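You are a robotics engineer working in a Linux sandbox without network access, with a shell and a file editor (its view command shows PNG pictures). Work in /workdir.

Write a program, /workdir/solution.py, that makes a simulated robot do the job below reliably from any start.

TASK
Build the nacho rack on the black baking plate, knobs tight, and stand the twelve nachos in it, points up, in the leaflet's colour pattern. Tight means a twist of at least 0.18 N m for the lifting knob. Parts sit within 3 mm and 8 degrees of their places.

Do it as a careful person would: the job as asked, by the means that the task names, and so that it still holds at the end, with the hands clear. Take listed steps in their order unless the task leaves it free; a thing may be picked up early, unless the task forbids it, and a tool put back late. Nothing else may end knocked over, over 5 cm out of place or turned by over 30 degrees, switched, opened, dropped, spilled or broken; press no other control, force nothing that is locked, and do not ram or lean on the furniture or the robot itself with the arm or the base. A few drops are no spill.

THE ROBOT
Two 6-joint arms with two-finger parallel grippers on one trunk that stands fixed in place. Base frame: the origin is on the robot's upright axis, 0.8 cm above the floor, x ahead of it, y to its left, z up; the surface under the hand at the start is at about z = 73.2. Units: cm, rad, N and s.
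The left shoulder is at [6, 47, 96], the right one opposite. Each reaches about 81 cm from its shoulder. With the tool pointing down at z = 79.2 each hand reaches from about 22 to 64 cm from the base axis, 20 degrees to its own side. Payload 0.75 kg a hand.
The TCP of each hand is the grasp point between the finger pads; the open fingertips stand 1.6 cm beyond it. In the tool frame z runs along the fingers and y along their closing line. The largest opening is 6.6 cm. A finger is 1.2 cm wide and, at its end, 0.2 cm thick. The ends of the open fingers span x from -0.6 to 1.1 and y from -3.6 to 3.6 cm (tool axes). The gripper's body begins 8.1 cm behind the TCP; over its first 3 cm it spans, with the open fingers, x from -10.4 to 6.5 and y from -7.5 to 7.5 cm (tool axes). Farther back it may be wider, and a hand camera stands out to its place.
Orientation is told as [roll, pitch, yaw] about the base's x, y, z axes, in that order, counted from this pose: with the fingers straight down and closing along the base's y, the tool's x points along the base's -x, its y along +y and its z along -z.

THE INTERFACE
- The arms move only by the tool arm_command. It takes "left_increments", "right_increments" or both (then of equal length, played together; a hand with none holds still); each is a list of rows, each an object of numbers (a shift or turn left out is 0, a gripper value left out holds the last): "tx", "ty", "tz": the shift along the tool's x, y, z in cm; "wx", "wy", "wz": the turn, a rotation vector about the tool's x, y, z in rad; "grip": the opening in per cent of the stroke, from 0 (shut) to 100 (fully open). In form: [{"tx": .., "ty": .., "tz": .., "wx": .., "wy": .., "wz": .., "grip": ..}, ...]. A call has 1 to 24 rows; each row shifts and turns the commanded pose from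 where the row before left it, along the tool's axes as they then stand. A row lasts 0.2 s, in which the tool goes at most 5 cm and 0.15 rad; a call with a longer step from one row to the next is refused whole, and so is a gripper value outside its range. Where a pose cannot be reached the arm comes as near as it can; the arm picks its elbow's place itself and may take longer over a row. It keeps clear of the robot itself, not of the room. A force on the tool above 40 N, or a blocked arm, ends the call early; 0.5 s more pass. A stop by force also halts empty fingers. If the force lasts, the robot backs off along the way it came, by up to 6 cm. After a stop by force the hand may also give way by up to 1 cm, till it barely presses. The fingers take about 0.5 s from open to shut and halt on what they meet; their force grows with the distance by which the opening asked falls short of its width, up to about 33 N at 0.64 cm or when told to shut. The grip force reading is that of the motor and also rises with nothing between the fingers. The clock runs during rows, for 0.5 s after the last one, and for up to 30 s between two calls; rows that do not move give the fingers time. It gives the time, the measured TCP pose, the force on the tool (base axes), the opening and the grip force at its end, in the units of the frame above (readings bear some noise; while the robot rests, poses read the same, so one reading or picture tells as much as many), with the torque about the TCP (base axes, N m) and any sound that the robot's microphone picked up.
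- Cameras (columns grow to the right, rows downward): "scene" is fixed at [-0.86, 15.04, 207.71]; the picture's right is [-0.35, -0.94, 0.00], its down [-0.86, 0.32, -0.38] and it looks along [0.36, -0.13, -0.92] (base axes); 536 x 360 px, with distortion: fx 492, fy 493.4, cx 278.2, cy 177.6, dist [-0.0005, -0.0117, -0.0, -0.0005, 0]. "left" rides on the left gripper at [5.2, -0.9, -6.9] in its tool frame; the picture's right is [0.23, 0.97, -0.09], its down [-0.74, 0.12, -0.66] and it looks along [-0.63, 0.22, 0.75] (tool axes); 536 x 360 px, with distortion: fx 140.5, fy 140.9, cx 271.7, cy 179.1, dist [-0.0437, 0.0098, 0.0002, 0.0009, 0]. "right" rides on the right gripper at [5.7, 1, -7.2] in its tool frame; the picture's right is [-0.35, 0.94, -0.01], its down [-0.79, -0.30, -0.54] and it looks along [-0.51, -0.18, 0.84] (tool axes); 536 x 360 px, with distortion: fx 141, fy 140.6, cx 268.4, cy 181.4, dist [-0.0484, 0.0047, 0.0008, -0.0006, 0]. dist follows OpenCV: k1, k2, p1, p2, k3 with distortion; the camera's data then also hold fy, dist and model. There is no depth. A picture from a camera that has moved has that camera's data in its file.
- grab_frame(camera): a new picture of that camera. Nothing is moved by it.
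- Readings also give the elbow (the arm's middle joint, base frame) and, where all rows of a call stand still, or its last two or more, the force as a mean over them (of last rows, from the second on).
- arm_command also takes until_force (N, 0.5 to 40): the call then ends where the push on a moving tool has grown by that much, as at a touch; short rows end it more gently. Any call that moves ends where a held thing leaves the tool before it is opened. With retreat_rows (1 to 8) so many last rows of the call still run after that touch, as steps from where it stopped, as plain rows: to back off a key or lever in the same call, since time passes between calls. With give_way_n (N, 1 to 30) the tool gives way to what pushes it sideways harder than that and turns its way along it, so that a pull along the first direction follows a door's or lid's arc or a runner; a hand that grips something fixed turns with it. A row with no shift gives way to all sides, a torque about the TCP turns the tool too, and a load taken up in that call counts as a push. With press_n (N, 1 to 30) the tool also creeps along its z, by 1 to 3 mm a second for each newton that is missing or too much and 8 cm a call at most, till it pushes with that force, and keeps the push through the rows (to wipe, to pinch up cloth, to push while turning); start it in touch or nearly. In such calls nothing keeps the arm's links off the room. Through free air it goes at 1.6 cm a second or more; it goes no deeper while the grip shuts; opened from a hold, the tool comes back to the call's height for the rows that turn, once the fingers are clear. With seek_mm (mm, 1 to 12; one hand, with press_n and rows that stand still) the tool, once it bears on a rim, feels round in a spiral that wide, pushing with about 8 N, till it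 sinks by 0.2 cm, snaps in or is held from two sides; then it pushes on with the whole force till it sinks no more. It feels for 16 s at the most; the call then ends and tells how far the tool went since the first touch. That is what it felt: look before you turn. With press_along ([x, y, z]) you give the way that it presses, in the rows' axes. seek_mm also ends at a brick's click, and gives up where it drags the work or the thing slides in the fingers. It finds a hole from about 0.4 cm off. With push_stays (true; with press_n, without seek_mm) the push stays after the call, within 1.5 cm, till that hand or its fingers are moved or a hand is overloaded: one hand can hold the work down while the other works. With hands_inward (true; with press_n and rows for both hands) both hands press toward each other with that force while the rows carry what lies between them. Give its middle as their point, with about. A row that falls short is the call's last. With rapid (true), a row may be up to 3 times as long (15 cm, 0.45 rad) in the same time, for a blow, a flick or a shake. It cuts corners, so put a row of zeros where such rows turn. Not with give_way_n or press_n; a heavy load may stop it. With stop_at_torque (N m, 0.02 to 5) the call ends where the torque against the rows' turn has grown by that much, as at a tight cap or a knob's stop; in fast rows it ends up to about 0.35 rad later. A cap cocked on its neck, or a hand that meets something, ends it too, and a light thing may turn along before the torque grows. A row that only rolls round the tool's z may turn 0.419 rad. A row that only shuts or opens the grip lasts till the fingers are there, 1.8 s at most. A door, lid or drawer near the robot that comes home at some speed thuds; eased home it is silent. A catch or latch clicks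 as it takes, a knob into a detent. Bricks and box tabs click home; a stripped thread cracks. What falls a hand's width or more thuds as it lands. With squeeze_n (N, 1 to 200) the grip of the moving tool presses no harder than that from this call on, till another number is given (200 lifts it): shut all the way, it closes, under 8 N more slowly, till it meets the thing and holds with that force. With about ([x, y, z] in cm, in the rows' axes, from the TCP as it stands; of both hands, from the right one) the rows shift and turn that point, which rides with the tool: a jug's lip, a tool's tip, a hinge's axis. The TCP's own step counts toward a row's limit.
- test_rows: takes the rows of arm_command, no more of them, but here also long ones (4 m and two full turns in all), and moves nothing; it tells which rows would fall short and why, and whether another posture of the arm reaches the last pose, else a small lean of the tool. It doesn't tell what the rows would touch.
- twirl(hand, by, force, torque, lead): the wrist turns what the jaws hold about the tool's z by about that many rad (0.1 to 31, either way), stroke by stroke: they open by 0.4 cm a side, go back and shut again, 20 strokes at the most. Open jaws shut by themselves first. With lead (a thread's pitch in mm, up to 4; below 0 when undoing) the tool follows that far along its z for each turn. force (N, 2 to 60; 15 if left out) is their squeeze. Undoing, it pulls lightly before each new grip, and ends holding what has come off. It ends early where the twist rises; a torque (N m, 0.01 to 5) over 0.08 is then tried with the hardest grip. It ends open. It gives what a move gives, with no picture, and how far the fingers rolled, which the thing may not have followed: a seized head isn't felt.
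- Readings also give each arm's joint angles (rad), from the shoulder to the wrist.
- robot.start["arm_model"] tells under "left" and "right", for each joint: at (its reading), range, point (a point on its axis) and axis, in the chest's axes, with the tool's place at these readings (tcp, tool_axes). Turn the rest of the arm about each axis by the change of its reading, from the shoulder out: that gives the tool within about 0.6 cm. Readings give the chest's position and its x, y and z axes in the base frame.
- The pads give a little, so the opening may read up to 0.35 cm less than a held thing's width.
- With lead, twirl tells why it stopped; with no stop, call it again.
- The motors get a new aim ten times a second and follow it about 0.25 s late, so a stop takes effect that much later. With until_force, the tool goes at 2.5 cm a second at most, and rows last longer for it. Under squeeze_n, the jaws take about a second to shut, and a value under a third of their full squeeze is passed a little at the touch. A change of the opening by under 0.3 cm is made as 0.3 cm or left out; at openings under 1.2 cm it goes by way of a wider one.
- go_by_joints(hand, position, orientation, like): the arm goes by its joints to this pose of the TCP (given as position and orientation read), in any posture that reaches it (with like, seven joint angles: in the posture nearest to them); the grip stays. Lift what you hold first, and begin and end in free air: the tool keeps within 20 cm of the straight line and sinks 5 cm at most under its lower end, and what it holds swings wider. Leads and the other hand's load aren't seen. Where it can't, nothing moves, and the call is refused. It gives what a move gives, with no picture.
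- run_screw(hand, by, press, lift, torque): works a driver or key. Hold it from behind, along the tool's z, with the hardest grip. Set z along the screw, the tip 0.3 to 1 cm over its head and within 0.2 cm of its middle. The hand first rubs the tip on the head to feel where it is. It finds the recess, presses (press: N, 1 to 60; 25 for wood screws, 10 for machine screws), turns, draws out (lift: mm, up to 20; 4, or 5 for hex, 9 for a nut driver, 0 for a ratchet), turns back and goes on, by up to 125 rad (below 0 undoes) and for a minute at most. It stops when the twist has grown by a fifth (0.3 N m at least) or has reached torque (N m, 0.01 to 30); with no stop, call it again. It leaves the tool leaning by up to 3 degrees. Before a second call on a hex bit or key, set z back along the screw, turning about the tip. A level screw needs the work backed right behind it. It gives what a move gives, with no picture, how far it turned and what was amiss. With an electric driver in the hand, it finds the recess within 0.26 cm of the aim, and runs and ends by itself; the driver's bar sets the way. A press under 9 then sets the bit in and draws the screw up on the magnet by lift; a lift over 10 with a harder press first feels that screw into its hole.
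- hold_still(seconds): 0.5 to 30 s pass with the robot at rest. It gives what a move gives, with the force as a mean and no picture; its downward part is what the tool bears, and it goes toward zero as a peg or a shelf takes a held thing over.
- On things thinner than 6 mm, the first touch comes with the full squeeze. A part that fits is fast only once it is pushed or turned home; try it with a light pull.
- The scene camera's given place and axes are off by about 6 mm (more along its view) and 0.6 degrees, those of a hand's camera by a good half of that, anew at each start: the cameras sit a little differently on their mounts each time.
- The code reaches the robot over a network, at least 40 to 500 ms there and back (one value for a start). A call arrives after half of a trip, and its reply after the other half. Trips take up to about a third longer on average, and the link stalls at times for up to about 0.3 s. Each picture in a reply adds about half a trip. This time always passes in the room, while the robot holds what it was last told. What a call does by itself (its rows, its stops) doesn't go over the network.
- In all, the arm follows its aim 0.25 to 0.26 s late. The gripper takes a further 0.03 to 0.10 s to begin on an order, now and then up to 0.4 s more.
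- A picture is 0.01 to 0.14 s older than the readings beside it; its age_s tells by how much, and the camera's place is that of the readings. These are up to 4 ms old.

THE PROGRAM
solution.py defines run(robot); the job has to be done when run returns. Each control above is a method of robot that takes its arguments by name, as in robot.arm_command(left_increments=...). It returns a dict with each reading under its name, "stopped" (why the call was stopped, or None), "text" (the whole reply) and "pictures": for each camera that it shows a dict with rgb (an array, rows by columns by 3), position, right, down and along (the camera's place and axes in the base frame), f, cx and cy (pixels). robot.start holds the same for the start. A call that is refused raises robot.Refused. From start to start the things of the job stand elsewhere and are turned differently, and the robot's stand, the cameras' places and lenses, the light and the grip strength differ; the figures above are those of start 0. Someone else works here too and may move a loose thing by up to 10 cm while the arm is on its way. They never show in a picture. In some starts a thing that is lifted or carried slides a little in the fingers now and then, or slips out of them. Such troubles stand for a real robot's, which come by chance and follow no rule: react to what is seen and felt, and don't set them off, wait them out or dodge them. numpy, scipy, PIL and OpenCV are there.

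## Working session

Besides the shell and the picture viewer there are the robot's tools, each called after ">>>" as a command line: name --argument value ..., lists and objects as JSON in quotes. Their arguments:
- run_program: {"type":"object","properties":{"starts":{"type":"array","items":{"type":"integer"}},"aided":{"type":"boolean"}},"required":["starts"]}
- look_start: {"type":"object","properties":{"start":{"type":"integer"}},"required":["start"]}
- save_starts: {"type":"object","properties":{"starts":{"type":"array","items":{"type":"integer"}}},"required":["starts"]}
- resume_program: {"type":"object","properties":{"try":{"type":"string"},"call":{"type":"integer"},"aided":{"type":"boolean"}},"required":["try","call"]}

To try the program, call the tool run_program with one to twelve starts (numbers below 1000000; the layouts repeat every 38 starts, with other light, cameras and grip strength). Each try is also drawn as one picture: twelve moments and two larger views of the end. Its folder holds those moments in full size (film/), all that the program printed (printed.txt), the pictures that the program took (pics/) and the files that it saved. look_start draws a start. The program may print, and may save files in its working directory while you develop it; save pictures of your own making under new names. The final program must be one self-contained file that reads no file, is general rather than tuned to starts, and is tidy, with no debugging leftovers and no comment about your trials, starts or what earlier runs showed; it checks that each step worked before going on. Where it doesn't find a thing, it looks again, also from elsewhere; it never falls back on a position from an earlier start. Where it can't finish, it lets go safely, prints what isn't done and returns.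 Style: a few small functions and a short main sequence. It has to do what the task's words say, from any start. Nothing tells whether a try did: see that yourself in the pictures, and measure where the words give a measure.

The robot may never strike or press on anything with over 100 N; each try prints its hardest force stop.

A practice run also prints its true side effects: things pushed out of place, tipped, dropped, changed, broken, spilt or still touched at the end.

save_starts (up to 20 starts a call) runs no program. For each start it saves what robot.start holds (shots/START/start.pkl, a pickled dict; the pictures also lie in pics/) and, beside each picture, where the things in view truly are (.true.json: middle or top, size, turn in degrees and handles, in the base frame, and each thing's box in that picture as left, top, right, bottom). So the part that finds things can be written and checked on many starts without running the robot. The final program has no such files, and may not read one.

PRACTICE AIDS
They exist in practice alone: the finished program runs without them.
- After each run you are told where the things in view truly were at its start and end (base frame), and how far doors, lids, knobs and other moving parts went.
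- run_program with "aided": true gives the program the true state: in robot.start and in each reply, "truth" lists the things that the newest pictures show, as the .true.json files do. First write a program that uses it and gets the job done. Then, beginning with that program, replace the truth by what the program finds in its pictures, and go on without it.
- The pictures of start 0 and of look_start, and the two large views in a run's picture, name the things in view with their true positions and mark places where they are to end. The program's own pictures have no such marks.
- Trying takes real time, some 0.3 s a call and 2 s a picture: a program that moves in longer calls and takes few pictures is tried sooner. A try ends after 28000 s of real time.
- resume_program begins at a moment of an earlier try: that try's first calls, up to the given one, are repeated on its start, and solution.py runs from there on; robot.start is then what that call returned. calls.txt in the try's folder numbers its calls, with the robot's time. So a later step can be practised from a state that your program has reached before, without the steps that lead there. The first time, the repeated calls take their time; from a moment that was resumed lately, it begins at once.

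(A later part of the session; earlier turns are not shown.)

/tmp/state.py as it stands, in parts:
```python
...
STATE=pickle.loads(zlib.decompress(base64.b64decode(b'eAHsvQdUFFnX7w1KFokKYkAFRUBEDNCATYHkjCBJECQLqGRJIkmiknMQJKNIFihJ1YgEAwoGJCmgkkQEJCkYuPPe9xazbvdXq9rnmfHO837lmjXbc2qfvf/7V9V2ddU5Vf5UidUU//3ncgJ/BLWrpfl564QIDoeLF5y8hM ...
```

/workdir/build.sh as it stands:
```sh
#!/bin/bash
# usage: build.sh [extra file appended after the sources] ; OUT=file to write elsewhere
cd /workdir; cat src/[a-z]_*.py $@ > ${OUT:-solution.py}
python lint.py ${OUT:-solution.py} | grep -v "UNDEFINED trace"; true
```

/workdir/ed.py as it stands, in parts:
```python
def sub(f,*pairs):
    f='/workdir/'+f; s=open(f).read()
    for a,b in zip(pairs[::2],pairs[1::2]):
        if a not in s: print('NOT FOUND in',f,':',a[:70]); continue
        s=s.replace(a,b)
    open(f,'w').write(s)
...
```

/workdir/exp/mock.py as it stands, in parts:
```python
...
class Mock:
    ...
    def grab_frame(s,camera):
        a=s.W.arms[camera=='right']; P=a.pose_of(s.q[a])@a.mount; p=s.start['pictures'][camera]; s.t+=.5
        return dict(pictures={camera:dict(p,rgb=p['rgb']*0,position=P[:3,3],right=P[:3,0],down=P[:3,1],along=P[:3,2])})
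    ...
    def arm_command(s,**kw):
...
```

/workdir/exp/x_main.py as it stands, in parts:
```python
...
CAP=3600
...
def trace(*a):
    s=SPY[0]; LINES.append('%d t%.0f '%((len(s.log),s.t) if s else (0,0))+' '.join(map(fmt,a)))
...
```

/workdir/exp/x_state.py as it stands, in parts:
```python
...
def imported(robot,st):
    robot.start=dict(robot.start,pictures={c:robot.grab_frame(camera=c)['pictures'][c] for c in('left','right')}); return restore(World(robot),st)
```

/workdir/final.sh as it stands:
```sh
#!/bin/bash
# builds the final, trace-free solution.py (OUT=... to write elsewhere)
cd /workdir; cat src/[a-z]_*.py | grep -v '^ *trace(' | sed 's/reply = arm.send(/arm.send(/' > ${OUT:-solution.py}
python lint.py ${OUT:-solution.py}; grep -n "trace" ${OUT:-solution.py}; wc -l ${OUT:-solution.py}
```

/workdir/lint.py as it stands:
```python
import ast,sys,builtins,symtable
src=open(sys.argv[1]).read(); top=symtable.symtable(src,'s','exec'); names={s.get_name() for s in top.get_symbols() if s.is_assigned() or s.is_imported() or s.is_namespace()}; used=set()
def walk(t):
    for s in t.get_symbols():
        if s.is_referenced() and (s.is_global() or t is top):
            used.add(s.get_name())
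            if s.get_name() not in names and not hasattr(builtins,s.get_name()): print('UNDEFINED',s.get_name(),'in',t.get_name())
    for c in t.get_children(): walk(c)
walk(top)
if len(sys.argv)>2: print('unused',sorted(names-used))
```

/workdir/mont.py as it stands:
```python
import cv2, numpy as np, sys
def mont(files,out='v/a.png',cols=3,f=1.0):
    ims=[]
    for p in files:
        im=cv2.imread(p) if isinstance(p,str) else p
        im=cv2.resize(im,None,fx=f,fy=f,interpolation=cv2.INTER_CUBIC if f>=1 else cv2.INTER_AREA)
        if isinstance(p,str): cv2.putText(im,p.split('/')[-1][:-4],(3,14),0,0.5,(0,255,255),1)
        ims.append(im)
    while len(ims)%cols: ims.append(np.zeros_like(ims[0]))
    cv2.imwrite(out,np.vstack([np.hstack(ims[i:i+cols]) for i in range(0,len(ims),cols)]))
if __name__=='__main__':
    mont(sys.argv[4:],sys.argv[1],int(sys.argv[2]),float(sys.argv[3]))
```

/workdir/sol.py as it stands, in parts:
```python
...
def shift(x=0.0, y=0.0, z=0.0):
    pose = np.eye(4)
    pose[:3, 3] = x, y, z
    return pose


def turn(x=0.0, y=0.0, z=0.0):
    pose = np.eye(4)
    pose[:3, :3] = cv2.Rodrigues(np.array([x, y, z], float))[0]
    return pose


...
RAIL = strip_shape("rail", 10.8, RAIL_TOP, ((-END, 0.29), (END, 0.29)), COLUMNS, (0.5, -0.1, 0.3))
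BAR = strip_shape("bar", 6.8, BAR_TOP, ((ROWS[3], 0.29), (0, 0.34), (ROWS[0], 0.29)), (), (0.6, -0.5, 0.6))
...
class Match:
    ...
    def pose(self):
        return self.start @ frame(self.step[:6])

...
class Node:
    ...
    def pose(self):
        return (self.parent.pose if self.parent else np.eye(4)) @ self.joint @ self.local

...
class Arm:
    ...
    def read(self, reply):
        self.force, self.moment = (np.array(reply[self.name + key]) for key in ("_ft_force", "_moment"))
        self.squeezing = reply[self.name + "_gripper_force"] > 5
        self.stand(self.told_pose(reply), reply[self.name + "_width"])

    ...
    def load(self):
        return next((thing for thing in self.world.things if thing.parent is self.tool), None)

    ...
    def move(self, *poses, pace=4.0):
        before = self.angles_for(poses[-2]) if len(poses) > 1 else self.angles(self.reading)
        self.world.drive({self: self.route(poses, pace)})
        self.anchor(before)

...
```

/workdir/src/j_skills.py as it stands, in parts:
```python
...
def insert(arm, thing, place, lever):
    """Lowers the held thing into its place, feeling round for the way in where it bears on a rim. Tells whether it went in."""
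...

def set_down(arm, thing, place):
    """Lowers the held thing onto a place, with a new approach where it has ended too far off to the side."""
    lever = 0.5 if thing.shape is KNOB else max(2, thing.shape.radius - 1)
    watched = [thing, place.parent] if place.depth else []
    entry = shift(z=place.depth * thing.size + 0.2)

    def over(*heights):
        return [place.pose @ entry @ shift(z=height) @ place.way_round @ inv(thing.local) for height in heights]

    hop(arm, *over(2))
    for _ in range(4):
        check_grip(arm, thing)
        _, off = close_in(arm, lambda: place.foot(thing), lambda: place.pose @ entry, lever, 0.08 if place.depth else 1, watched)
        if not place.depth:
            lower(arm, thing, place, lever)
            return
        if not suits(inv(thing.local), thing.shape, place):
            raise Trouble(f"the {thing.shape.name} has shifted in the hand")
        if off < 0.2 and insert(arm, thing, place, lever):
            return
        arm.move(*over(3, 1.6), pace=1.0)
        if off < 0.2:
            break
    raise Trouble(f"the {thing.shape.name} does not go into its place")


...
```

```bash
cd /workdir && cat > exp/seeks.py <<'EOF'
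import glob,re,sys,collections
N=collections.Counter()
for f in sorted(sum([glob.glob(f'/workdir/runs/{a}*/trace.txt') for a in sys.argv[1:]],[])):
    for part in re.split(r'\n(?=\d+ t\d+ CARRY)',open(f).read())[1:]:
        L=part.split('\n'); kind=L[0].split()[3]
        if kind not in('rail','bar'): continue
        low=[l for l in L if ' lower ' in l]
        if not low or float(low[0].split()[3])<0.7: continue
        N[kind]+=1
        if any(' seek ' in l or 'does not go' in l for l in L):
            ev=[]
            for i,l in enumerate(L):
                w=l.split()
                if len(w)>3 and w[2]=='lower' and (i+1==len(L) or ' lower ' not in L[i+1]): ev.append(f'{w[3]}({w[4][1:]} {w[5]} {w[9][:-1]})')
                elif len(w)>2 and w[2] in('seek','TROUBLE','wiggle'): ev.append(w[2])
            print(f.split('/')[-2],L[0].split()[0],kind,' '.join(ev))
print(N)
EOF
python exp/seeks.py 024 032 036 037 038 040 041
```

```text
024_start0 159 rail 0.76(0.11 -0.01 0.06) seek 0.01(0.06 -0.03 0.04)
024_start0 189 rail 1.03(0.21 -0.27 0.21) seek 0.02(-0.06 0.12 -0.03)
024_start11 224 rail 1.05(-0.05 -0.08 0.13) seek -0.05(-0.08 0.02 -0.12)
024_start11 254 rail 1.00(-0.09 -0.00 0.12) seek -0.01(0.04 0.11 0.10)
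024_start11 373 bar 0.87(-0.08 0.02 -0.01) seek -0.00(0.09 0.02 -0.13)
024_start21 158 rail 0.58(0.15 -0.06 -0.27) seek -0.20(0.09 0.02 0.20)
024_start32 48 rail 2.30(0.18 -0.00 0.03) seek -0.23(-0.03 -0.04 0.16)
024_start32 77 rail 1.00(0.09 -0.07 0.08) seek -0.01(0.11 -0.07 -0.02)
024_start48 360 bar 1.80(-0.07 0.15 -0.02) seek -0.06(-0.02 0.05 -0.15)
024_start5 185 rail 2.18(0.22 -0.08 -0.06) seek -0.16(-0.06 0.01 -0.10)
024_start5 214 rail 1.06(0.05 -0.00 -0.41) seek -0.07(0.02 0.02 0.20)
024_start5 328 rail 0.88(0.05 0.03 -0.22) seek -0.03(-0.06 -0.01 0.09)
024_start5 415 bar 1.81(-0.06 0.06 0.24) seek 0.03(-0.08 -0.03 -0.22)
024_start5 446 bar 0.87(-0.04 -0.05 0.15) seek 0.11(0.00 -0.06 0.09)
024_start52 225 rail 1.06(0.03 -0.05 0.34) seek 0.03(-0.02 -0.01 0.15)
024_start52 256 rail 2.64(-0.06 -0.04 0.07) seek 0.02(-0.02 0.08 -0.42)
024_start52 319 bar 0.86(-0.04 -0.06 -0.18) seek 0.04(-0.03 0.03 -0.01)
024_start7 136 rail 1.88(0.08 -0.06 0.13) seek -0.12(-0.14 0.03 -0.83)
024_start7 192 rail 0.82(-0.08 -0.03 0.04) seek 0.01(-0.06 0.01 0.06)
024_start7 286 bar 0.74(-0.09 0.04 0.13) seek -0.02(0.07 0.03 -0.03)
032_start17 117 rail 2.40(0.15 -0.11 0.13) seek 0.05(-0.05 0.09 -0.56)
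032_start23 143 rail 2.61(0.03 -0.05 -0.11) seek 0.07(-0.04 -0.12 0.06)
032_start23 202 rail 1.11(-0.11 -0.14 -0.86) seek -0.01(-0.03 0.12 -0.06)
032_start23 263 bar 0.92(-0.10 0.02 0.09) seek 0.05(0.08 0.27 0.32)
032_start23 296 bar 1.00(-0.05 -0.01 0.07) seek 0.11(-0.08 0.05 0.25)
032_start23 341 bar 2.15(-0.17 0.02 0.14) seek -0.00(-0.00 0.21 0.22)
032_start23 400 bar 0.95(-0.07 0.02 0.04) seek 0.08(0.05 0.20 0.19)
032_start23 434 bar 0.99(-0.08 0.04 0.07) seek 0.07(-0.06 0.04 0.47)
032_start23 535 bar 0.93(-0.12 0.09 -0.01) seek 0.04(0.04 -0.07 -0.06)
032_start24 112 rail 0.97(-0.24 -0.03 -0.40) seek -0.12(-0.07 0.01 0.43)
032_start24 168 rail 1.07(0.12 -0.04 0.05) seek 0.06(-0.08 0.04 -0.50)
032_start24 299 bar 1.07(-0.09 -0.01 0.07) seek 0.08(0.07 0.23 0.45)
032_start32 225 bar 0.76(-0.11 0.11 -0.19) seek -0.03(0.11 -0.05 -0.03)
032_start35 221 rail 0.70(0.04 0.08 -0.09) seek -0.10(-0.03 -0.01 0.56)
032_start35 281 rail 2.33(0.07 -0.07 -0.13) seek 0.07(0.18 -0.05 0.01)
032_start48 318 bar 0.75(-0.06 0.10 0.02) seek -0.06(0.08 0.03 0.00)
032_start9 135 rail 0.75(-0.05 0.07 -0.27) seek -0.12(-0.20 -0.07 0.45)
032_start9 167 rail 1.07(-0.10 -0.16 -0.01) seek 0.05(-0.01 0.23 0.46)
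032_start9 204 rail 2.42(0.01 0.05 -0.08) seek -0.16(0.39 0.23 -2.66)
032_start9 238 bar 0.92(-0.15 -0.03 0.02) seek 0.02(0.14 -0.02 -0.24)
036_start1 234 rail 0.94(0.01 -0.03 0.06) seek 0.03(0.05 0.05 0.08)
036_start1 265 rail 0.90(-0.02 -0.08 -0.32) seek 0.06(-0.19 -0.05 -0.19)
036_start12 194 rail 1.05(-0.09 -0.23 -0.18) seek -0.01(0.07 0.16 0.23)
036_start12 225 rail 2.50(0.15 -0.03 -0.11) seek 0.05(-0.05 -0.03 -0.07)
036_start13 107 rail 2.32(-0.07 0.04 0.41) seek -0.01(0.04 0.06 0.16)
036_start15 192 rail 1.10(0.12 -0.11 -0.12) seek -0.05(-0.03 0.07 -0.02)
036_start15 223 rail 1.17(0.21 -0.15 -0.04) seek 0.00(-0.05 0.07 -0.11)
036_start15 254 rail 2.53(0.02 -0.03 -0.03) seek -0.06(0.22 0.00 0.07)
036_start15 281 bar 2.24(0.01 0.04 -0.22) seek 0.06(0.02 0.05 0.08)
036_start15 351 bar 1.00(-0.10 -0.08 0.12) seek 0.05(-0.05 -0.04 -0.07)
036_start15 392 bar 0.89(-0.09 -0.07 0.01) seek 0.08(-0.07 -0.05 -0.12)
036_start15 423 bar 0.91(-0.10 -0.07 -0.03) seek 0.08(0.11 0.09 -0.08)
036_start15 458 bar 0.98(-0.10 -0.10 -0.24) seek 0.08(0.10 0.05 0.01)
036_start15 570 bar 2.20(-0.08 -0.03 0.01) seek 0.06(-0.03 -0.03 -0.02)
036_start15 710 bar 0.97(-0.08 -0.08 0.06) seek -0.09(-0.17 0.06 0.06)
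036_start15 813 bar 0.98(-0.10 -0.08 -0.23) seek 0.07(-0.04 -0.06 -0.08)
036_start15 1009 bar 0.97(-0.09 -0.00 -0.12) seek 0.07(0.05 0.20 -0.01)
036_start15 1040 bar 0.99(-0.07 -0.04 -0.14) seek 0.06(-0.02 -0.00 -0.05)
036_start15 1076 bar 0.98(-0.07 -0.01 0.07) seek 0.07(-0.02 -0.00 0.07)
036_start15 1111 bar 0.93(-0.07 -0.03 -0.05) seek 0.07(0.03 0.11 0.02)
036_start15 1178 bar 0.94(-0.09 -0.06 -0.30) seek 0.06(0.01 0.07 -0.19)
036_start15 1245 bar 2.26(-0.10 -0.02 -0.18) seek 0.07(-0.01 0.15 -0.13)
036_start15 1274 bar 2.19(-0.08 0.00 -0.22) seek 0.04(-0.04 0.03 -0.15)
036_start15 1302 bar 0.99(-0.08 0.04 0.24) seek 0.08(0.15 0.18 -0.17)
036_start15 1367 bar 0.85(-0.13 -0.06 0.07) seek 0.01(0.13 0.18 -0.10)
036_start15 1400 bar 1.02(-0.10 -0.03 0.07) seek 0.08(0.05 0.10 0.11)
036_start15 1433 bar 0.97(-0.04 -0.03 -0.29) seek 0.06(-0.03 0.07 -0.03)
036_start16 238 rail 0.97(-0.16 -0.16 0.56) seek -0.12(0.07 0.02 -0.03)
036_start16 296 rail 2.56(0.02 0.02 0.01) seek 1.95(0.12 -0.02 -0.16) 2.67(-0.04 -0.00 0.04) seek 1.91(0.16 -0.02 -0.19) 2.71(0.03 -0.13 -0.22) seek 0.16(0.73 -0.97 -1.02) TROUBLE
036_start16 457 bar 0.80(-0.05 -0.15 -0.02) seek 0.08(0.05 0.08 0.16)
036_start18 331 rail 2.52(0.09 -0.05 0.04) seek 0.39(0.13 -0.01 0.52) 0.06(0.06 0.04 -0.05)
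036_start19 201 rail 0.58(-0.05 -0.06 0.64) seek 0.03(-0.10 0.03 -0.06)
036_start20 165 rail 2.38(0.16 -0.10 -0.93) seek -0.05(-0.12 -0.01 0.12)
036_start20 192 rail 1.00(-0.04 -0.03 -0.28) seek -0.02(-0.01 0.03 0.06)
036_start20 219 rail 1.09(-0.06 -0.10 -0.25) seek 0.53(0.06 -0.10 -0.24) 0.08(-0.08 0.07 0.09)
036_start20 271 rail 2.50(0.04 -0.11 -0.12) seek 0.09(0.01 -0.00 0.32)
036_start22 222 rail 0.86(-0.07 -0.09 0.14) seek 0.01(-0.02 -0.04 0.07)
036_start22 311 rail 0.93(-0.07 -0.16 -0.11) seek -0.05(-0.03 0.03 0.33)
036_start22 400 bar 0.84(-0.04 -0.04 0.05) seek 0.04(-0.01 -0.08 0.34)
036_start25 164 rail 1.04(0.24 -0.12 -0.01) seek -0.12(-0.09 0.05 -0.29)
036_start25 258 rail 1.05(0.06 -0.13 0.06) seek 0.03(-0.03 0.01 0.00)
036_start25 288 rail 2.01(0.02 -0.08 -0.23) seek -0.00(-0.00 0.00 -0.18)
036_start26 186 rail 2.49(0.21 -0.06 -0.13) seek -0.15(0.02 0.05 -0.34)
036_start26 248 rail 1.00(-0.11 -0.07 -0.03) seek -0.06(0.04 0.04 -0.12)
036_start4 244 rail 1.04(-0.09 -0.12 -0.23) seek 0.51(-0.09 -0.14 -0.43) 0.06(-0.04 0.02 0.15)
036_start4 359 rail 0.99(0.06 -0.06 -0.20) seek 0.21(-0.01 -0.05 0.11)
037_start14 202 rail 1.12(0.17 0.01 0.03) seek -0.06(0.00 0.06 -0.08)
037_start14 324 bar 0.28(-0.14 0.05 0.22) seek 0.02(-0.04 0.11 -0.17)
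037_start15 198 rail 1.14(0.02 -0.16 0.17) seek -0.02(-0.09 0.14 -0.18)
037_start15 230 rail 0.79(0.04 -0.08 -0.03) seek 0.01(0.07 -0.10 0.06)
037_start15 289 bar 2.23(-0.16 0.04 0.17) seek 0.07(-0.04 0.19 0.07)
037_start15 324 bar 2.17(-0.19 -0.16 -0.24) seek 0.03(0.16 0.29 0.06)
037_start22 262 rail 2.26(-0.08 -0.11 0.13) seek 0.06(-0.01 0.03 0.04)
037_start22 291 bar 0.75(-0.14 0.04 0.38) seek -0.00(-0.08 -0.03 0.37)
037_start27 335 bar 1.01(0.06 -0.09 0.09) seek 0.07(-0.19 -0.09 0.16)
037_start28 321 rail 0.76(0.10 -0.13 -0.09) seek 0.40(0.16 -0.22 -0.23)
037_start28 411 bar 0.91(-0.11 -0.14 0.06) seek 0.06(0.05 0.02 -0.07)
037_start30 248 rail 2.02(-0.06 -0.01 0.02) seek 0.06(-0.18 -0.06 0.33)
037_start30 282 bar 1.91(-0.05 -0.05 -0.09) seek 0.67(-0.20 0.11 -0.14) seek -0.11(0.05 0.11 -0.01)
037_start31 148 rail 2.65(-0.05 -0.09 -0.14) seek 0.06(-0.05 0.01 0.50)
037_start33 372 rail 1.03(-0.01 0.09 -0.34) seek 0.02(-0.08 0.00 0.09)
037_start33 650 bar 0.93(-0.08 -0.06 -0.09) seek 0.66(-0.08 -0.04 -0.21) 0.68(-0.08 -0.07 -0.01) seek 0.63(-0.06 0.03 -0.04) 0.75(-0.05 -0.09 -0.01) seek 0.73(0.01 0.08 -0.43) 1.00(0.04 -0.03 -0.08) seek 0.64(-0.09 0.01 -0.62) seek 0.63(-0.09 0.09 0.07) TROUBLE TROUBLE TROUBLE TROUBLE TROUBLE TROUBLE TROUBLE TROUBLE TROUBLE TROUBLE
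037_start34 173 rail 0.79(0.04 -0.03 -0.19) seek 0.04(0.00 -0.06 -0.08)
037_start34 240 rail 1.06(0.03 -0.04 -0.10) seek 0.08(-0.11 -0.04 -0.19)
037_start34 272 rail 2.21(-0.01 0.01 -0.02) seek 0.02(0.13 0.11 -0.00)
037_start36 144 rail 2.28(-0.10 -0.09 0.31) seek 0.02(0.03 -0.01 0.11)
037_start36 172 rail 0.99(-0.19 -0.07 0.04) seek -0.01(0.07 0.11 0.12)
037_start36 203 rail 0.96(0.04 -0.07 -0.76) seek -0.03(-0.11 -0.05 0.18)
037_start37 198 rail 1.09(-0.12 -0.15 0.20) seek -0.07(0.06 0.05 -0.73)
037_start37 225 rail 2.79(0.07 -0.03 -0.23) seek -0.05(-0.19 -0.04 1.98)
037_start37 286 bar 0.91(0.05 0.07 0.10) seek -0.03(-0.03 0.01 0.27)
038_start110 440 rail 1.03(0.14 -0.11 0.14) seek -0.06(0.01 -0.02 -0.02)
038_start110 553 bar 0.82(-0.10 0.03 0.01) seek -0.01(-0.00 -0.07 0.01)
038_start110 585 bar 0.87(-0.11 -0.10 -0.29) seek 0.04(0.02 0.01 -0.19)
038_start14 224 rail 2.54(0.11 -0.06 -0.02) seek -0.10(-0.05 0.02 0.24)
038_start14 382 bar 0.29(-0.10 -0.00 -0.07) seek 0.02(-0.09 0.04 0.44)
038_start14 417 bar 0.22(-0.11 0.02 0.04) seek -0.01(-0.04 0.02 -0.08)
038_start14 453 bar 2.34(-0.07 -0.00 0.02) seek 1.08(-0.08 0.12 0.17) seek 0.12(-0.04 0.06 0.03)
038_start14 492 bar 0.26(-0.08 0.13 0.06) seek 0.15(0.12 -0.01 0.14)
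038_start14 526 bar 0.91(-0.08 -0.14 0.05) seek 0.02(0.08 0.09 0.30)
038_start33 205 rail 0.97(-0.18 -0.08 -0.04) seek -0.04(0.08 0.07 0.04)
038_start33 287 rail 2.14(0.00 -0.10 -0.02) seek -0.02(-0.09 -0.05 0.13)
038_start76 117 rail 2.22(0.10 -0.05 -0.07) seek -0.06(-0.09 0.04 -0.08)
038_start76 199 rail 0.98(-0.00 -0.03 -0.06) seek -0.01(0.10 0.07 -0.12)
038_start76 261 rail 2.33(-0.11 -0.10 -0.18) seek 1.27(-0.08 -0.13 -0.25) seek 1.16(0.33 0.09 -1.45) TROUBLE
038_start76 355 rail 2.45(0.03 0.00 0.04) seek 0.42(-0.28 0.13 -0.01)
038_start76 449 bar 0.78(-0.14 -0.00 0.21) seek 0.00(0.10 0.12 -0.03)
038_start78 303 rail 2.65(-0.03 -0.29 -0.42) seek -0.05(-0.04 0.03 0.06)
038_start79 206 rail 1.10(0.06 -0.06 -0.26) seek -0.00(0.13 0.07 0.48)
038_start81 164 rail 0.88(-0.08 -0.14 0.35) seek -0.06(0.08 0.03 0.03)
038_start81 281 rail 2.05(0.02 -0.09 -0.12) seek 0.03(0.05 0.04 0.25)
038_start82 330 bar 1.91(-0.09 -0.07 -0.14) seek 0.01(0.09 0.11 -0.46)
038_start82 358 bar 2.07(-0.12 0.07 -0.15) seek 0.05(0.31 -0.00 -0.04)
038_start84 195 rail 1.05(-0.16 -0.10 -0.06) seek 0.02(0.01 0.03 0.19)
038_start84 251 rail 2.36(-0.04 0.15 -0.16) seek 0.08(0.12 0.10 -0.84)
038_start85 142 rail 1.02(-0.03 -0.14 0.62) seek -0.10(0.09 0.02 0.07)
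038_start85 236 rail 1.04(-0.04 -0.01 0.37) seek 0.02(0.10 0.10 -0.23)
038_start85 271 bar 0.93(-0.04 0.01 0.02) seek 0.04(0.11 0.01 0.01)
038_start86 234 rail 0.99(-0.03 -0.13 -0.11) seek 0.46(0.17 -0.11 0.82)
038_start86 324 rail 2.27(-0.08 0.08 -0.03) seek TROUBLE
038_start86 420 rail 2.15(-0.01 -0.10 -0.02) seek -0.10(0.13 -0.02 -0.73)
038_start97 108 rail 1.04(-0.13 -0.17 -0.13) seek -0.01(0.09 0.06 0.25)
040_start1002 234 rail 1.89(-0.14 -0.24 0.21) seek 0.02(-0.07 -0.01 0.06)
040_start1002 275 bar 0.92(-0.13 0.02 -0.26) seek -0.03(0.08 -0.07 -0.06)
040_start1004 286 rail 2.30(-0.01 -0.03 -0.11) seek -0.03(-0.10 0.05 0.03)
040_start1004 344 rail 0.99(-0.16 -0.16 0.39) seek -0.12(0.07 0.05 0.13)
040_start1004 406 bar 0.97(-0.04 -0.08 -0.02) seek 0.08(-0.02 -0.08 0.01)
040_start1004 443 bar 0.95(-0.20 0.14 0.03) seek 0.08(-0.12 0.06 -0.30)
040_start1005 262 rail 0.93(0.15 -0.07 -0.17) seek -0.07(0.01 -0.00 -0.08)
040_start1005 348 bar 1.97(-0.12 -0.21 0.28) seek -0.00(0.13 0.18 0.27)
040_start1006 186 rail 2.46(0.13 -0.02 -0.17) seek 0.04(-0.13 0.15 -0.03)
040_start1006 215 rail 1.06(0.17 0.03 -0.18) seek 0.03(-0.05 0.05 0.09)
040_start1006 307 rail 1.02(-0.12 -0.14 -0.17) seek -0.01(0.10 0.09 0.41)
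040_start1007 168 rail 2.43(-0.02 -0.05 0.42) seek -0.01(0.04 -0.06 -0.41)
040_start1007 409 bar 0.85(-0.07 -0.07 0.05) seek 0.15(-0.02 -0.05 0.17)
040_start1010 206 rail 0.83(-0.13 -0.18 -0.26) seek -0.15(0.17 0.06 0.42)
040_start1011 112 rail 0.98(0.16 -0.12 -0.16) seek -0.12(-0.06 0.05 0.16)
040_start1011 141 rail 2.60(0.09 -0.00 0.03) seek -0.27(-0.07 -0.06 0.33)
040_start1011 226 bar 0.97(-0.14 -0.01 0.03) seek 0.06(-0.04 -0.04 0.24)
040_start1011 257 bar 0.91(-0.10 0.04 -0.08) seek 0.04(0.10 -0.17 -0.11)
041_start1007 226 rail 2.37(-0.00 -0.12 0.09) seek 1.87(0.10 -0.08 -0.28) seek 1.85(0.79 0.05 -1.75) TROUBLE
Counter({'rail': 248, 'bar': 165})
```

```bash
cd /workdir; python - <<'EOF'
import pickle,cv2,numpy as np,re
from mont import mont
ims=[]
for run,c in (('041_start1007',226),('038_start76',261),('036_start16',296),('038_start86',324)):
    L=pickle.load(open(f'runs/{run}/log.pkl','rb'))['log']
    i=next(i for i in range(c,c+60) if 'seek_mm' in L[i][1]); hand='left' if 'left_increments' in L[i][1] else 'right'
    print(run,hand,[l[:230] for l in L[i][2]['text'].split('\n') if not l.startswith(('left_','right_','chest','time','truth'))][:2])
    for j in range(i-1,i+6):
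        r=L[j][2]
        if hand+'_position' not in r: continue
        p=np.array(r[hand+'_position']); T=r['truth']; P=[t for t in T if t['name']=='baking plate'][0]
        t=max((t for t in T if t['name']=='slotted rail'),key=lambda t:t['centre'][2]-.1*np.linalg.norm(t['centre']-p))
        print('  ',j+1,'seek' if 'seek_mm' in L[j][1] else '    ','z%.2f'%p[2],'w',r[hand+'_width'],'rail',t['centre'],t['yaw'],t['tilt'],t['foot_top_z'],'plate',P['centre'],P['yaw'])
    j=i+1; im=cv2.imdecode(list(L[j][2]['pictures'].values())[0]['rgb'],1)[...,::-1].copy(); cv2.putText(im,run,(3,14),0,0.5,(0,255,255),1); ims.append(im)
mont(ims,'v/a.png',2)
EOF
```

```text
041_start1007 left ["left joints allow a turn about the tool's z of: [2.443, -3.665]", 'the left tool went since the first touch: [-0.12, 0.12, -0.58]']
   247      z80.02 w 1.64 rail [47.1, 0.9, 78.6] -76.0 0 [77.7, 79.4] plate [41.5, -0.4, 76.8] -76.0
   248 seek z79.42 w 1.72 rail [47.0, 1.0, 77.8] -76.0 5 [76.1, 79.5] plate [41.5, -0.3, 76.8] -76.0
   250 seek z79.40 w 1.72 rail [46.7, 1.7, 77.8] -75.0 5 [76.1, 79.5] plate [41.1, 0.1, 76.8] -74.0
   252      z80.78 w 1.72 rail [47.0, 1.6, 79.1] -76.0 6 [77.2, 81.0] plate [41.9, 0.6, 77.6] -79.0
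   253      z80.77 w 1.72 rail [47.0, 1.6, 79.0] -76.0 6 [77.2, 80.9] plate [41.9, 0.6, 77.6] -79.0
038_start76 left ["left joints allow a turn about the tool's z of: [1.396, -4.538]", 'the left tool went since the first touch: [0.03, 0.17, -1.33]']
   286      z78.53 w 1.51 rail [49.2, -0.8, 76.9] -99.0 0 [76.1, 77.7] plate [43.7, 0.2, 75.2] -100.0
   287 seek z77.20 w 1.51 rail [49.1, -0.7, 76.1] -100.0 5 [74.5, 77.8] plate [43.8, 0.2, 75.2] -100.0
   289      z77.19 w 1.58 rail [49.2, -0.7, 76.1] -100.0 5 [74.5, 77.8] plate [43.8, 0.2, 75.2] -100.0
   290      z77.18 w 1.58 rail [49.2, -0.7, 76.1] -100.0 5 [74.5, 77.8] plate [43.8, 0.2, 75.2] -100.0
   291 seek z77.14 w 1.58 rail [48.8, -0.2, 76.1] -99.0 5 [74.4, 77.8] plate [43.5, 0.6, 75.2] -99.0
036_start16 left ["left joints allow a turn about the tool's z of: [2.269, -3.84]", 'the left tool went since the first touch: [-0.01, 0.02, -0.61]']
   318      z79.36 w 1.72 rail [42.0, 5.8, 78.2] -96.0 1 [77.3, 79.1] plate [36.0, 6.5, 76.4] -96.0
   319 seek z78.74 w 1.72 rail [42.0, 5.8, 77.6] -96.0 4 [76.0, 79.2] plate [36.0, 6.5, 76.4] -96.0
   321      z78.73 w 1.72 rail [42.0, 5.8, 77.6] -96.0 4 [76.0, 79.2] plate [36.0, 6.5, 76.4] -96.0
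   322      z81.19 w 1.72 rail [42.1, 5.6, 80.1] -96.0 0 [79.2, 81.0] plate [36.0, 6.5, 76.4] -96.0
   324      z80.59 w 1.72 rail [42.0, 5.8, 79.5] -96.0 0 [78.6, 80.4] plate [36.0, 6.5, 76.4] -96.0
038_start86 left ["left joints allow a turn about the tool's z of: [2.094, -3.84]", 'the left tool went since the first touch: [0.14, 0.11, -2.15]']
   356      z79.71 w 1.56 rail [45.8, 1.0, 78.4] -87.0 1 [77.6, 79.1] plate [40.5, 1.0, 76.7] -88.0
   357 seek z77.56 w 1.61 rail [45.9, 1.2, 76.3] -88.0 2 [75.3, 77.3] plate [40.6, 1.0, 76.7] -88.0
   359      z77.56 w 1.61 rail [45.9, 1.2, 76.3] -88.0 2 [75.3, 77.3] plate [40.6, 1.0, 76.7] -88.0
   360      z83.40 w 1.61 rail [45.7, 1.2, 82.1] -89.0 1 [81.2, 83.0] plate [40.6, 1.0, 76.7] -88.0
   361      z87.58 w 1.61 rail [45.8, 1.1, 86.3] -89.0 1 [85.4, 87.2] plate [40.6, 1.0, 76.7] -88.0
   362      z79.43 w 1.61 rail [44.2, 16.2, 78.1] 3.0 2 [77.0, 79.2] plate [40.6, 1.0, 76.7] -88.0
```

View /workdir/v/a.png

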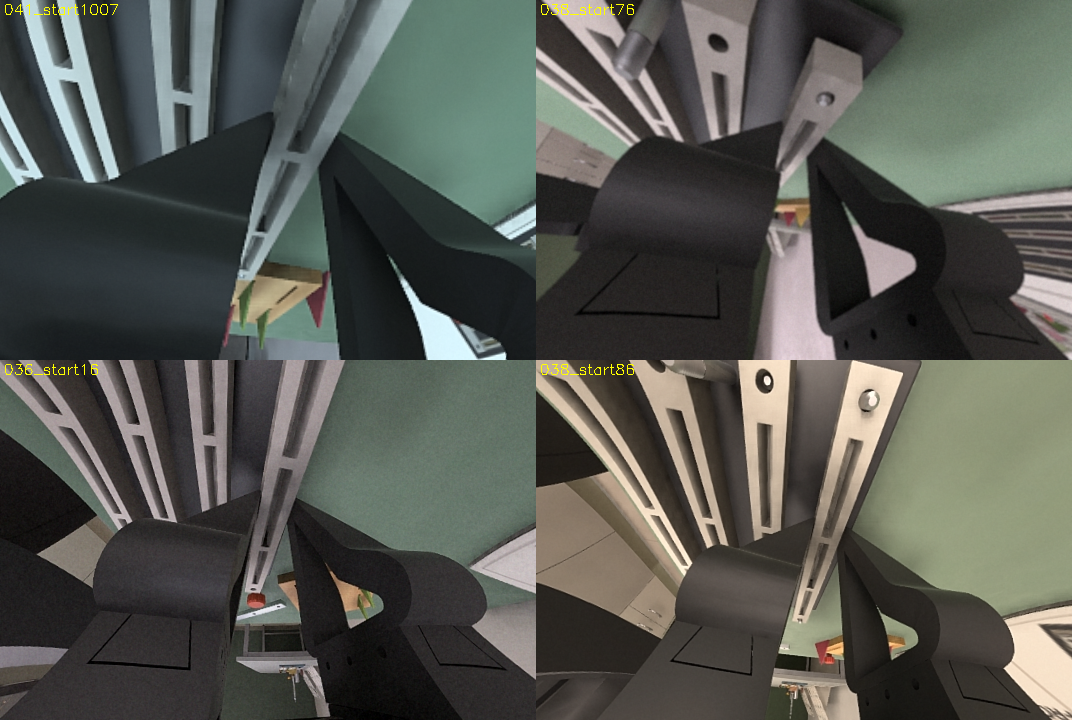

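```bash
cd /workdir && cat > exp/x_wig.py <<'EOF'
def job(robot):
    r=robot.hold_still(seconds=0.5); hand='left'
    def tell(tag,r):
        p=np.array(r[hand+'_position']); T=robot.grab_frame(camera=hand)['truth']; P=[t for t in T if t['name']=='baking plate'][0]
        t=min((t for t in T if t['name']=='slotted rail'),key=lambda t:np.linalg.norm(t['centre']-p))
        print(tag,'z%.2f'%p[2],'w',r[hand+'_width'],r[hand+'_ft_force'],'rail',t['tilt'],t['foot_top_z'],'plate',P['centre'],P['yaw'],r['stopped'])
    tell('start',r)
    for amp in (0.025,0.05):
        up=(Rotation.from_euler("xyz",r[hand+"_orientation"]).as_matrix()*(-1,1,-1))[2]
        rows=[dict(zip(("wx","wy","wz"),(up*s).tolist())) for s in np.diff(amp*np.sin(np.linspace(0,2*np.pi,25)))]
        r=robot.arm_command(left_increments=rows,press_n=4,press_along=(-up).tolist()); tell(amp,r)
EOF
./build.sh exp/x_main.py exp/x_wig.py; sed -n '574,579p' runs/041_start1007/calls.txt; sed -n '286,289p' runs/038_start76/calls.txt; sed -n '318,321p' runs/036_start16/calls.txt
```

```text
574 853.6 s arm_command
575 854.5 s arm_command
576 871.4 s arm_command
577 871.5 s grab_frame
578 888.6 s arm_command
579 888.8 s grab_frame
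286 378.3 s arm_command
287 385.3 s arm_command
288 385.4 s grab_frame
289 386.4 s arm_command
318 446.9 s arm_command
319 458.0 s arm_command
320 458.2 s grab_frame
321 459.4 s arm_command
```

>>> resume_program --try "038_start76" --call 288 --aided true

```text
start 76: the program ran to its end; ended at 398 s after 6 calls; force stops 0; side effects: nr rail3 is still touched; picture: runs/042_start76/film.png
truly, at the start (base frame, cm): baking plate middle [51.2, 2.1, 75.2], turned -100.0 degrees; slotted rail middle [34.1, 12.5, 74.0], turned -96.0 degrees; slotted rail middle [31.7, -15.1, 74.0], turned -92.0 degrees; slotted rail middle [64.8, 18.0, 74.0], turned -84.0 degrees; slotted rail middle [38.0, -7.4, 74.0], turned -105.0 degrees; clamp bar middle [44.4, 38.2, 73.6], turned -114.0 degrees; clamp bar middle [32.5, -35.2, 73.6], turned -2.0 degrees; spinach nacho middle [50.4, 28.8, 75.7], turned 74.0 degrees; spinach nacho middle [49.2, -24.4, 75.3], turned 41.0 degrees; spinach nacho middle [56.3, -31.3, 75.7], turned 50.0 degrees; spinach nacho middle [57.8, -23.8, 75.7], turned 50.0 degrees; beetroot nacho middle [53.5, -29.0, 75.7], turned 50.0 degrees; beetroot nacho middle [60.6, -26.2, 75.7], turned -130.0 degrees; beetroot nacho middle [53.9, 27.8, 75.7], turned 75.0 degrees; beetroot nacho middle [48.5, 22.4, 75.7], turned 74.0 degrees; corn nacho middle [55.7, 20.3, 75.7], turned -106.0 degrees
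truly, at the end (base frame, cm): baking plate middle [43.9, 0.2, 75.2], turned -101.0 degrees; slotted rail middle [42.1, 0.6, 74.6], turned -101.0 degrees; slotted rail middle [45.7, -0.1, 74.6], turned -101.0 degrees; slotted rail middle [49.3, -0.8, 76.1], turned -100.0 degrees; slotted rail middle [38.7, 1.2, 74.6], turned -101.0 degrees; clamp bar middle [44.4, 38.2, 73.6], turned -114.0 degrees; clamp bar middle [32.5, -35.2, 73.6], turned -2.0 degrees; spinach nacho middle [49.2, -24.4, 75.3], turned 41.0 degrees; spinach nacho middle [56.3, -31.3, 75.7], turned 50.0 degrees; spinach nacho middle [57.8, -23.8, 75.7], turned 50.0 degrees; beetroot nacho middle [53.5, -29.0, 75.7], turned 50.0 degrees; beetroot nacho middle [60.6, -26.2, 75.7], turned -130.0 degrees; beetroot nacho middle [53.9, 27.8, 75.7], turned 75.0 degrees; beetroot nacho middle [48.5, 22.4, 75.7], turned 74.0 degrees; corn nacho middle [54.9, -21.4, 75.7], turned 50.0 degrees; corn nacho middle [57.5, 26.7, 75.7], turned 74.0 degrees
start z77.19 w 1.58 [2.2, 0.7, 2.6] rail 5 [74.5, 77.8] plate [43.8, 0.2, 75.2] -100.0 None
0.025 z77.18 w 1.58 [0.5, 1.8, 9.5] rail 5 [74.5, 77.8] plate [43.8, 0.2, 75.2] -101.0 None
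0.05 z77.17 w 1.58 [0.7, 2.1, 10.5] rail 5 [74.5, 77.8] plate [43.9, 0.2, 75.2] -101.0 None
calls 6 t 398 cpu 0
```

>>> resume_program --try "036_start16" --call 320 --aided true

```text
start 16: the program ran to its end; ended at 472 s after 6 calls; force stops 0; side effects: nr rail4 is still touched; picture: runs/043_start16/film.png
truly, at the start (base frame, cm): baking plate middle [50.7, 16.3, 76.4], turned -95.0 degrees; slotted rail middle [36.9, 18.3, 75.0], turned -83.0 degrees; slotted rail middle [30.7, -0.7, 75.0], turned -78.0 degrees; slotted rail middle [29.0, 24.9, 75.0], turned -66.0 degrees; slotted rail middle [35.1, 0.6, 75.0], turned -82.0 degrees; clamp bar middle [31.9, 45.4, 74.6], turned -157.0 degrees; clamp bar middle [40.9, -20.0, 74.6], turned 132.0 degrees; spinach nacho middle [54.9, -14.1, 77.0], turned 119.0 degrees; spinach nacho middle [58.5, -12.2, 77.0], turned 119.0 degrees; spinach nacho middle [46.5, 36.1, 77.0], turned 97.0 degrees; spinach nacho middle [55.0, -5.6, 77.0], turned 119.0 degrees; beetroot nacho middle [42.4, 35.5, 77.0], turned -82.0 degrees; beetroot nacho middle [51.4, -7.5, 77.0], turned -61.0 degrees; beetroot nacho middle [47.7, -9.5, 77.0], turned 118.0 degrees; beetroot nacho middle [45.4, 43.4, 77.0], turned -82.0 degrees; corn nacho middle [49.5, 44.0, 77.0], turned 98.0 degrees
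truly, at the end (base frame, cm): baking plate middle [36.0, 6.5, 76.4], turned -96.0 degrees; slotted rail middle [38.0, 6.2, 75.7], turned -96.0 degrees; slotted rail middle [30.2, 7.1, 75.7], turned -96.0 degrees; slotted rail middle [34.0, 6.8, 75.7], turned -96.0 degrees; slotted rail middle [42.1, 5.8, 77.5], turned -97.0 degrees; clamp bar middle [31.9, 45.4, 74.6], turned -157.0 degrees; clamp bar middle [40.9, -20.0, 74.6], turned 132.0 degrees; spinach nacho middle [54.9, -14.1, 77.0], turned 119.0 degrees; spinach nacho middle [58.5, -12.2, 77.0], turned 119.0 degrees; spinach nacho middle [46.5, 36.1, 77.0], turned 97.0 degrees; spinach nacho middle [55.0, -5.6, 77.0], turned 119.0 degrees; beetroot nacho middle [42.4, 35.5, 77.0], turned -82.0 degrees; beetroot nacho middle [51.4, -7.5, 77.0], turned -61.0 degrees; beetroot nacho middle [47.7, -9.5, 77.0], turned 118.0 degrees; beetroot nacho middle [45.4, 43.4, 77.0], turned -82.0 degrees; corn nacho middle [49.5, 44.0, 77.0], turned 98.0 degrees
start z78.73 w 1.72 [3.2, -3.8, -0.1] rail 4 [76.0, 79.2] plate [36.0, 6.5, 76.4] -96.0 None
0.025 z78.69 w 1.72 [-4.4, 5.1, 5.5] rail 4 [75.9, 79.2] plate [36.0, 6.5, 76.4] -96.0 None
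0.05 z78.60 w 1.72 [-2.2, 3.5, 4.0] rail 5 [75.7, 79.2] plate [36.0, 6.5, 76.4] -96.0 None
calls 6 t 471 cpu 0
```

```bash
cd /workdir; python - <<'EOF'
from ed import *
sub('src/j_skills.py','def set_down(arm, thing, place):','''def rock_out(arm):
    """Rocks a rail or a bar up off the pins; cocked on one of them, it would lift the plate if it were pulled straight."""
    arm.move(*(shift(z=0.2 * k) @ arm.tool.pose @ turn(y=0.08 * (-1) ** k) for k in range(12)), pace=1.0)


def set_down(arm, thing, place):''',
'''        if off < 0.2 and insert(arm, thing, place, lever):
            return
''','''        if off < 0.2 and insert(arm, thing, place, lever):
            return
        if off < 0.2 and thing.shape in (RAIL, BAR):
            rock_out(arm)
''')
EOF
python exp/mkstate.py 041_start1007 251; cat > exp/x_res3.py <<'EOF'
_job=job
def job(robot):
    global World, CAP
    W=imported(robot,STATE); World=lambda r:W; CAP=robot.t+260; arm=W.arms[0]
    def tell(tag):
        p=arm.tool.pose[:3,3]; T=robot.grab_frame(camera='left')['truth']; P=[t for t in T if t['name']=='baking plate'][0]
        t=min((t for t in T if t['name']=='slotted rail'),key=lambda t:np.linalg.norm(t['centre']-p))
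        print(tag,'z%.2f'%p[2],'w',arm.width,arm.force,'rail',t['tilt'],t['foot_top_z'],'plate',P['centre'],P['yaw'])
    tell('start'); rock_out(arm); tell('rocked'); arm.move(shift(z=1.5)@arm.tool.pose,pace=1.0); tell('up')
    _job(robot)
EOF
./build.sh exp/x_main.py exp/x_state.py /tmp/state.py exp/x_res3.py
```

```text
resume at 251
```

>>> resume_program --try "041_start1007" --call 579 --aided true

```text
start 1007: the program ran to its end; ended at 895 s after 4 calls; force stops 0; side effects: nr rail2 is still touched; picture: runs/044_start1007/film.png
truly, at the start (base frame, cm): baking plate middle [52.1, 4.4, 76.8], turned -73.0 degrees; slotted rail middle [27.4, 12.4, 75.5], turned -84.0 degrees; slotted rail middle [53.1, -32.2, 75.5], turned -176.0 degrees; slotted rail middle [32.0, 15.1, 75.5], turned -81.0 degrees; slotted rail middle [36.8, 16.5, 75.5], turned -83.0 degrees; clamp bar middle [34.3, 39.5, 75.1], turned -88.0 degrees; clamp bar middle [30.5, -27.6, 75.1], turned -173.0 degrees; spinach nacho middle [50.3, 28.4, 77.4], turned 109.0 degrees; spinach nacho middle [56.9, -21.7, 77.4], turned -82.0 degrees; spinach nacho middle [46.6, 27.1, 77.4], turned -71.0 degrees; spinach nacho middle [52.2, -15.2, 77.4], turned 98.0 degrees; beetroot nacho middle [40.6, 32.4, 77.4], turned -70.0 degrees; beetroot nacho middle [58.3, -12.8, 76.9], turned 94.0 degrees; beetroot nacho middle [44.3, 33.7, 77.4], turned -71.0 degrees; beetroot nacho middle [53.1, -22.2, 77.4], turned 97.0 degrees; corn nacho middle [49.2, -22.7, 77.4], turned 97.0 degrees
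truly, at the end (base frame, cm): baking plate middle [40.6, 0.3, 76.8], turned -71.0 degrees; slotted rail middle [35.3, -1.5, 76.2], turned -71.0 degrees; slotted rail middle [46.8, 2.2, 78.6], turned -75.0 degrees; slotted rail middle [38.8, -0.3, 76.2], turned -71.0 degrees; slotted rail middle [42.4, 0.8, 76.2], turned -71.0 degrees; clamp bar middle [30.5, -27.6, 75.1], turned -173.0 degrees; spinach nacho middle [50.3, 28.4, 77.4], turned 109.0 degrees; spinach nacho middle [56.9, -21.7, 77.4], turned -82.0 degrees; spinach nacho middle [46.6, 27.1, 77.4], turned -71.0 degrees; spinach nacho middle [52.1, -15.0, 77.4], turned 97.0 degrees; beetroot nacho middle [58.3, -12.8, 76.9], turned 94.0 degrees; beetroot nacho middle [44.3, 33.7, 77.4], turned -71.0 degrees; beetroot nacho middle [53.0, -22.1, 77.4], turned 97.0 degrees; corn nacho middle [49.4, -22.8, 77.4], turned 97.0 degrees; corn nacho middle [48.0, 35.0, 77.4], turned 109.0 degrees; corn nacho middle [43.0, 25.8, 77.4], turned 109.0 degrees
start z79.47 w 1.72 [-2.2 -0.3  5. ] rail 5 [76.1, 79.5] plate [41.1, 0.1, 76.8] -74.0
EXC Cap()
calls 4 t 895 cpu 0
```

```bash
cd /workdir && sed -i 's/CAP=robot.t+260/CAP=1130/' exp/x_res3.py && ./build.sh exp/x_main.py exp/x_state.py /tmp/state.py exp/x_res3.py
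```

```text
(no output)
```

>>> resume_program --try "041_start1007" --call 579 --aided true

```text
start 1007: the program ran to its end; ended at 1131 s after 189 calls; force stops 0; side effects: nr knob2 is still touched; picture: runs/045_start1007/film.png
truly, at the start (base frame, cm): baking plate middle [52.1, 4.4, 76.8], turned -73.0 degrees; slotted rail middle [27.4, 12.4, 75.5], turned -84.0 degrees; slotted rail middle [53.1, -32.2, 75.5], turned -176.0 degrees; slotted rail middle [32.0, 15.1, 75.5], turned -81.0 degrees; slotted rail middle [36.8, 16.5, 75.5], turned -83.0 degrees; clamp bar middle [34.3, 39.5, 75.1], turned -88.0 degrees; clamp bar middle [30.5, -27.6, 75.1], turned -173.0 degrees; spinach nacho middle [50.3, 28.4, 77.4], turned 109.0 degrees; spinach nacho middle [56.9, -21.7, 77.4], turned -82.0 degrees; spinach nacho middle [46.6, 27.1, 77.4], turned -71.0 degrees; spinach nacho middle [52.2, -15.2, 77.4], turned 98.0 degrees; beetroot nacho middle [40.6, 32.4, 77.4], turned -70.0 degrees; beetroot nacho middle [58.3, -12.8, 76.9], turned 94.0 degrees; beetroot nacho middle [44.3, 33.7, 77.4], turned -71.0 degrees; beetroot nacho middle [53.1, -22.2, 77.4], turned 97.0 degrees; corn nacho middle [49.2, -22.7, 77.4], turned 97.0 degrees
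truly, at the end (base frame, cm): baking plate middle [40.6, 0.3, 76.8], turned -71.0 degrees; slotted rail middle [35.3, -1.5, 76.2], turned -71.0 degrees; slotted rail middle [45.9, 2.1, 76.2], turned -71.0 degrees; slotted rail middle [38.8, -0.3, 76.2], turned -71.0 degrees; slotted rail middle [42.4, 0.8, 76.2], turned -71.0 degrees; clamp bar middle [37.4, 9.4, 77.4], turned -71.0 degrees; clamp bar middle [43.8, -8.8, 77.4], turned 109.0 degrees; spinach nacho middle [50.3, 28.4, 77.4], turned 109.0 degrees; spinach nacho middle [56.9, -21.7, 77.4], turned -82.0 degrees; spinach nacho middle [46.6, 27.1, 77.4], turned -71.0 degrees; spinach nacho middle [52.1, -15.0, 77.4], turned 97.0 degrees; beetroot nacho middle [40.6, 32.4, 77.4], turned -70.0 degrees; beetroot nacho middle [58.3, -12.8, 76.9], turned 94.0 degrees; beetroot nacho middle [44.3, 33.7, 77.4], turned -71.0 degrees; beetroot nacho middle [53.0, -22.1, 77.4], turned 97.0 degrees; corn nacho middle [49.4, -22.8, 77.4], turned 97.0 degrees
start z79.47 w 1.72 [-1.4  1.3  5.8] rail 5 [76.1, 79.5] plate [41.1, 0.1, 76.8] -74.0
rocked z81.05 w 1.64 [ 7.5 -6.5 -3.1] rail 5 [78.1, 81.7] plate [40.6, 0.3, 76.8] -71.0
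up z82.41 w 1.64 [ 0.4 -1.  -3.8] rail 5 [79.5, 83.0] plate [40.6, 0.3, 76.8] -71.0
EXC Cap()
calls 189 t 1130 cpu 8
```

```bash
cd /workdir; OUT=sol.py ./build.sh; timeout 400 python exp/mock.py 1 5 2>&1 | tail -6 | cut -c1-160; ./final.sh && cp solution.py final_v2.py && python -c "import solution" && grep -n "def top_mistaken" -A7 solution.py; rm -rf src_045; cp -r src src_045
```

```text
Trouble: the knob does not go into its place (with a knob)
1 False sim 398 cpu 6
Trouble: the knob does not go into its place (with a knob)
5 False sim 404 cpu 10
2200 solution.py
968:def top_mistaken(views, thing):
969-    """Whether the views show a rail's supposed top to be plain, or its supposed bottom to be slotted."""
970-    votes = [side * (shade - 0.15) < 0 for view in views if thing.shape is RAIL
971-             for side in (1, -1) for shade in slot_shades(view, thing, side)]
972-    return sum(votes) > max(4, 0.6 * len(votes))
973-
974-
975-def evidence(world, views, thing, enough):
```

```bash
cd /workdir && cat src_038/[a-z]_*.py > sol.py && timeout 250 python exp/mock.py 1 5 2>&1 | tail -4 | cut -c1-160; OUT=sol.py ./build.sh; grep -n "force\|KNOB" exp/mock.py | cut -c1-220; diff <(cat src_038/j*.py src_038/m*.py) <(cat src/j*.py src/m*.py) | grep '^[<>]' | cut -c1-130
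```

```text
Trouble: the knob does not go into its place
1 False sim 398 cpu 6
Trouble: the knob does not go into its place
5 False sim 404 cpu 10
36:            r.update({h+'_position':P[:3,3],h+'_orientation':Ro.from_matrix(P[:3,:3]*(-1,1,-1)).as_euler('xyz'),h+'_ft_force':[0,0,9*bool(a.load and a.load.shape is S.KNOB and s.W.plate.distance(a.load.pose[:3,3]+(0,0
<     """Looks, and objects if one of the things is plainly not where it was."""
>     """Looks, and objects if one of the things is plainly not where or not as it was."""
>         if top_mistaken([view], thing):
>             thing.put(thing.parent, thing.local @ scaled(RAIL.faces[2], thing.size), IN_HAND)
>             raise Trouble("the rail's slots are on another side")
> def rock_out(arm):
>     """Rocks a rail or a bar up off the pins; cocked on one of them, it would lift the plate if it were pulled straight."""
>     arm.move(*(shift(z=0.2 * k) @ arm.tool.pose @ turn(y=0.08 * (-1) ** k) for k in range(12)), pace=1.0)
> 
> 
>         if off < 0.2 and thing.shape in (RAIL, BAR):
>             rock_out(arm)
<         if seated and arm.rolled < 1.4 and twist(arm, place.parent) >= next(wanted, TIGHT[-1]):
<             return
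>         if seated and arm.rolled < 1.4:
>             borne = twist(arm, place.parent)
>             if borne >= next(wanted, TIGHT[-1]):
>                 print(f"A knob is tight at {borne:.2f} N m.")
>                 return
<         print("Trouble:", trouble)
>         print("Trouble:", trouble, *(f"(with a {arm.load.shape.name})" for arm in world.arms if arm.load))
```

```bash
cd /workdir && cmp solution.py final_v2.py && echo same
```

```text
same
```

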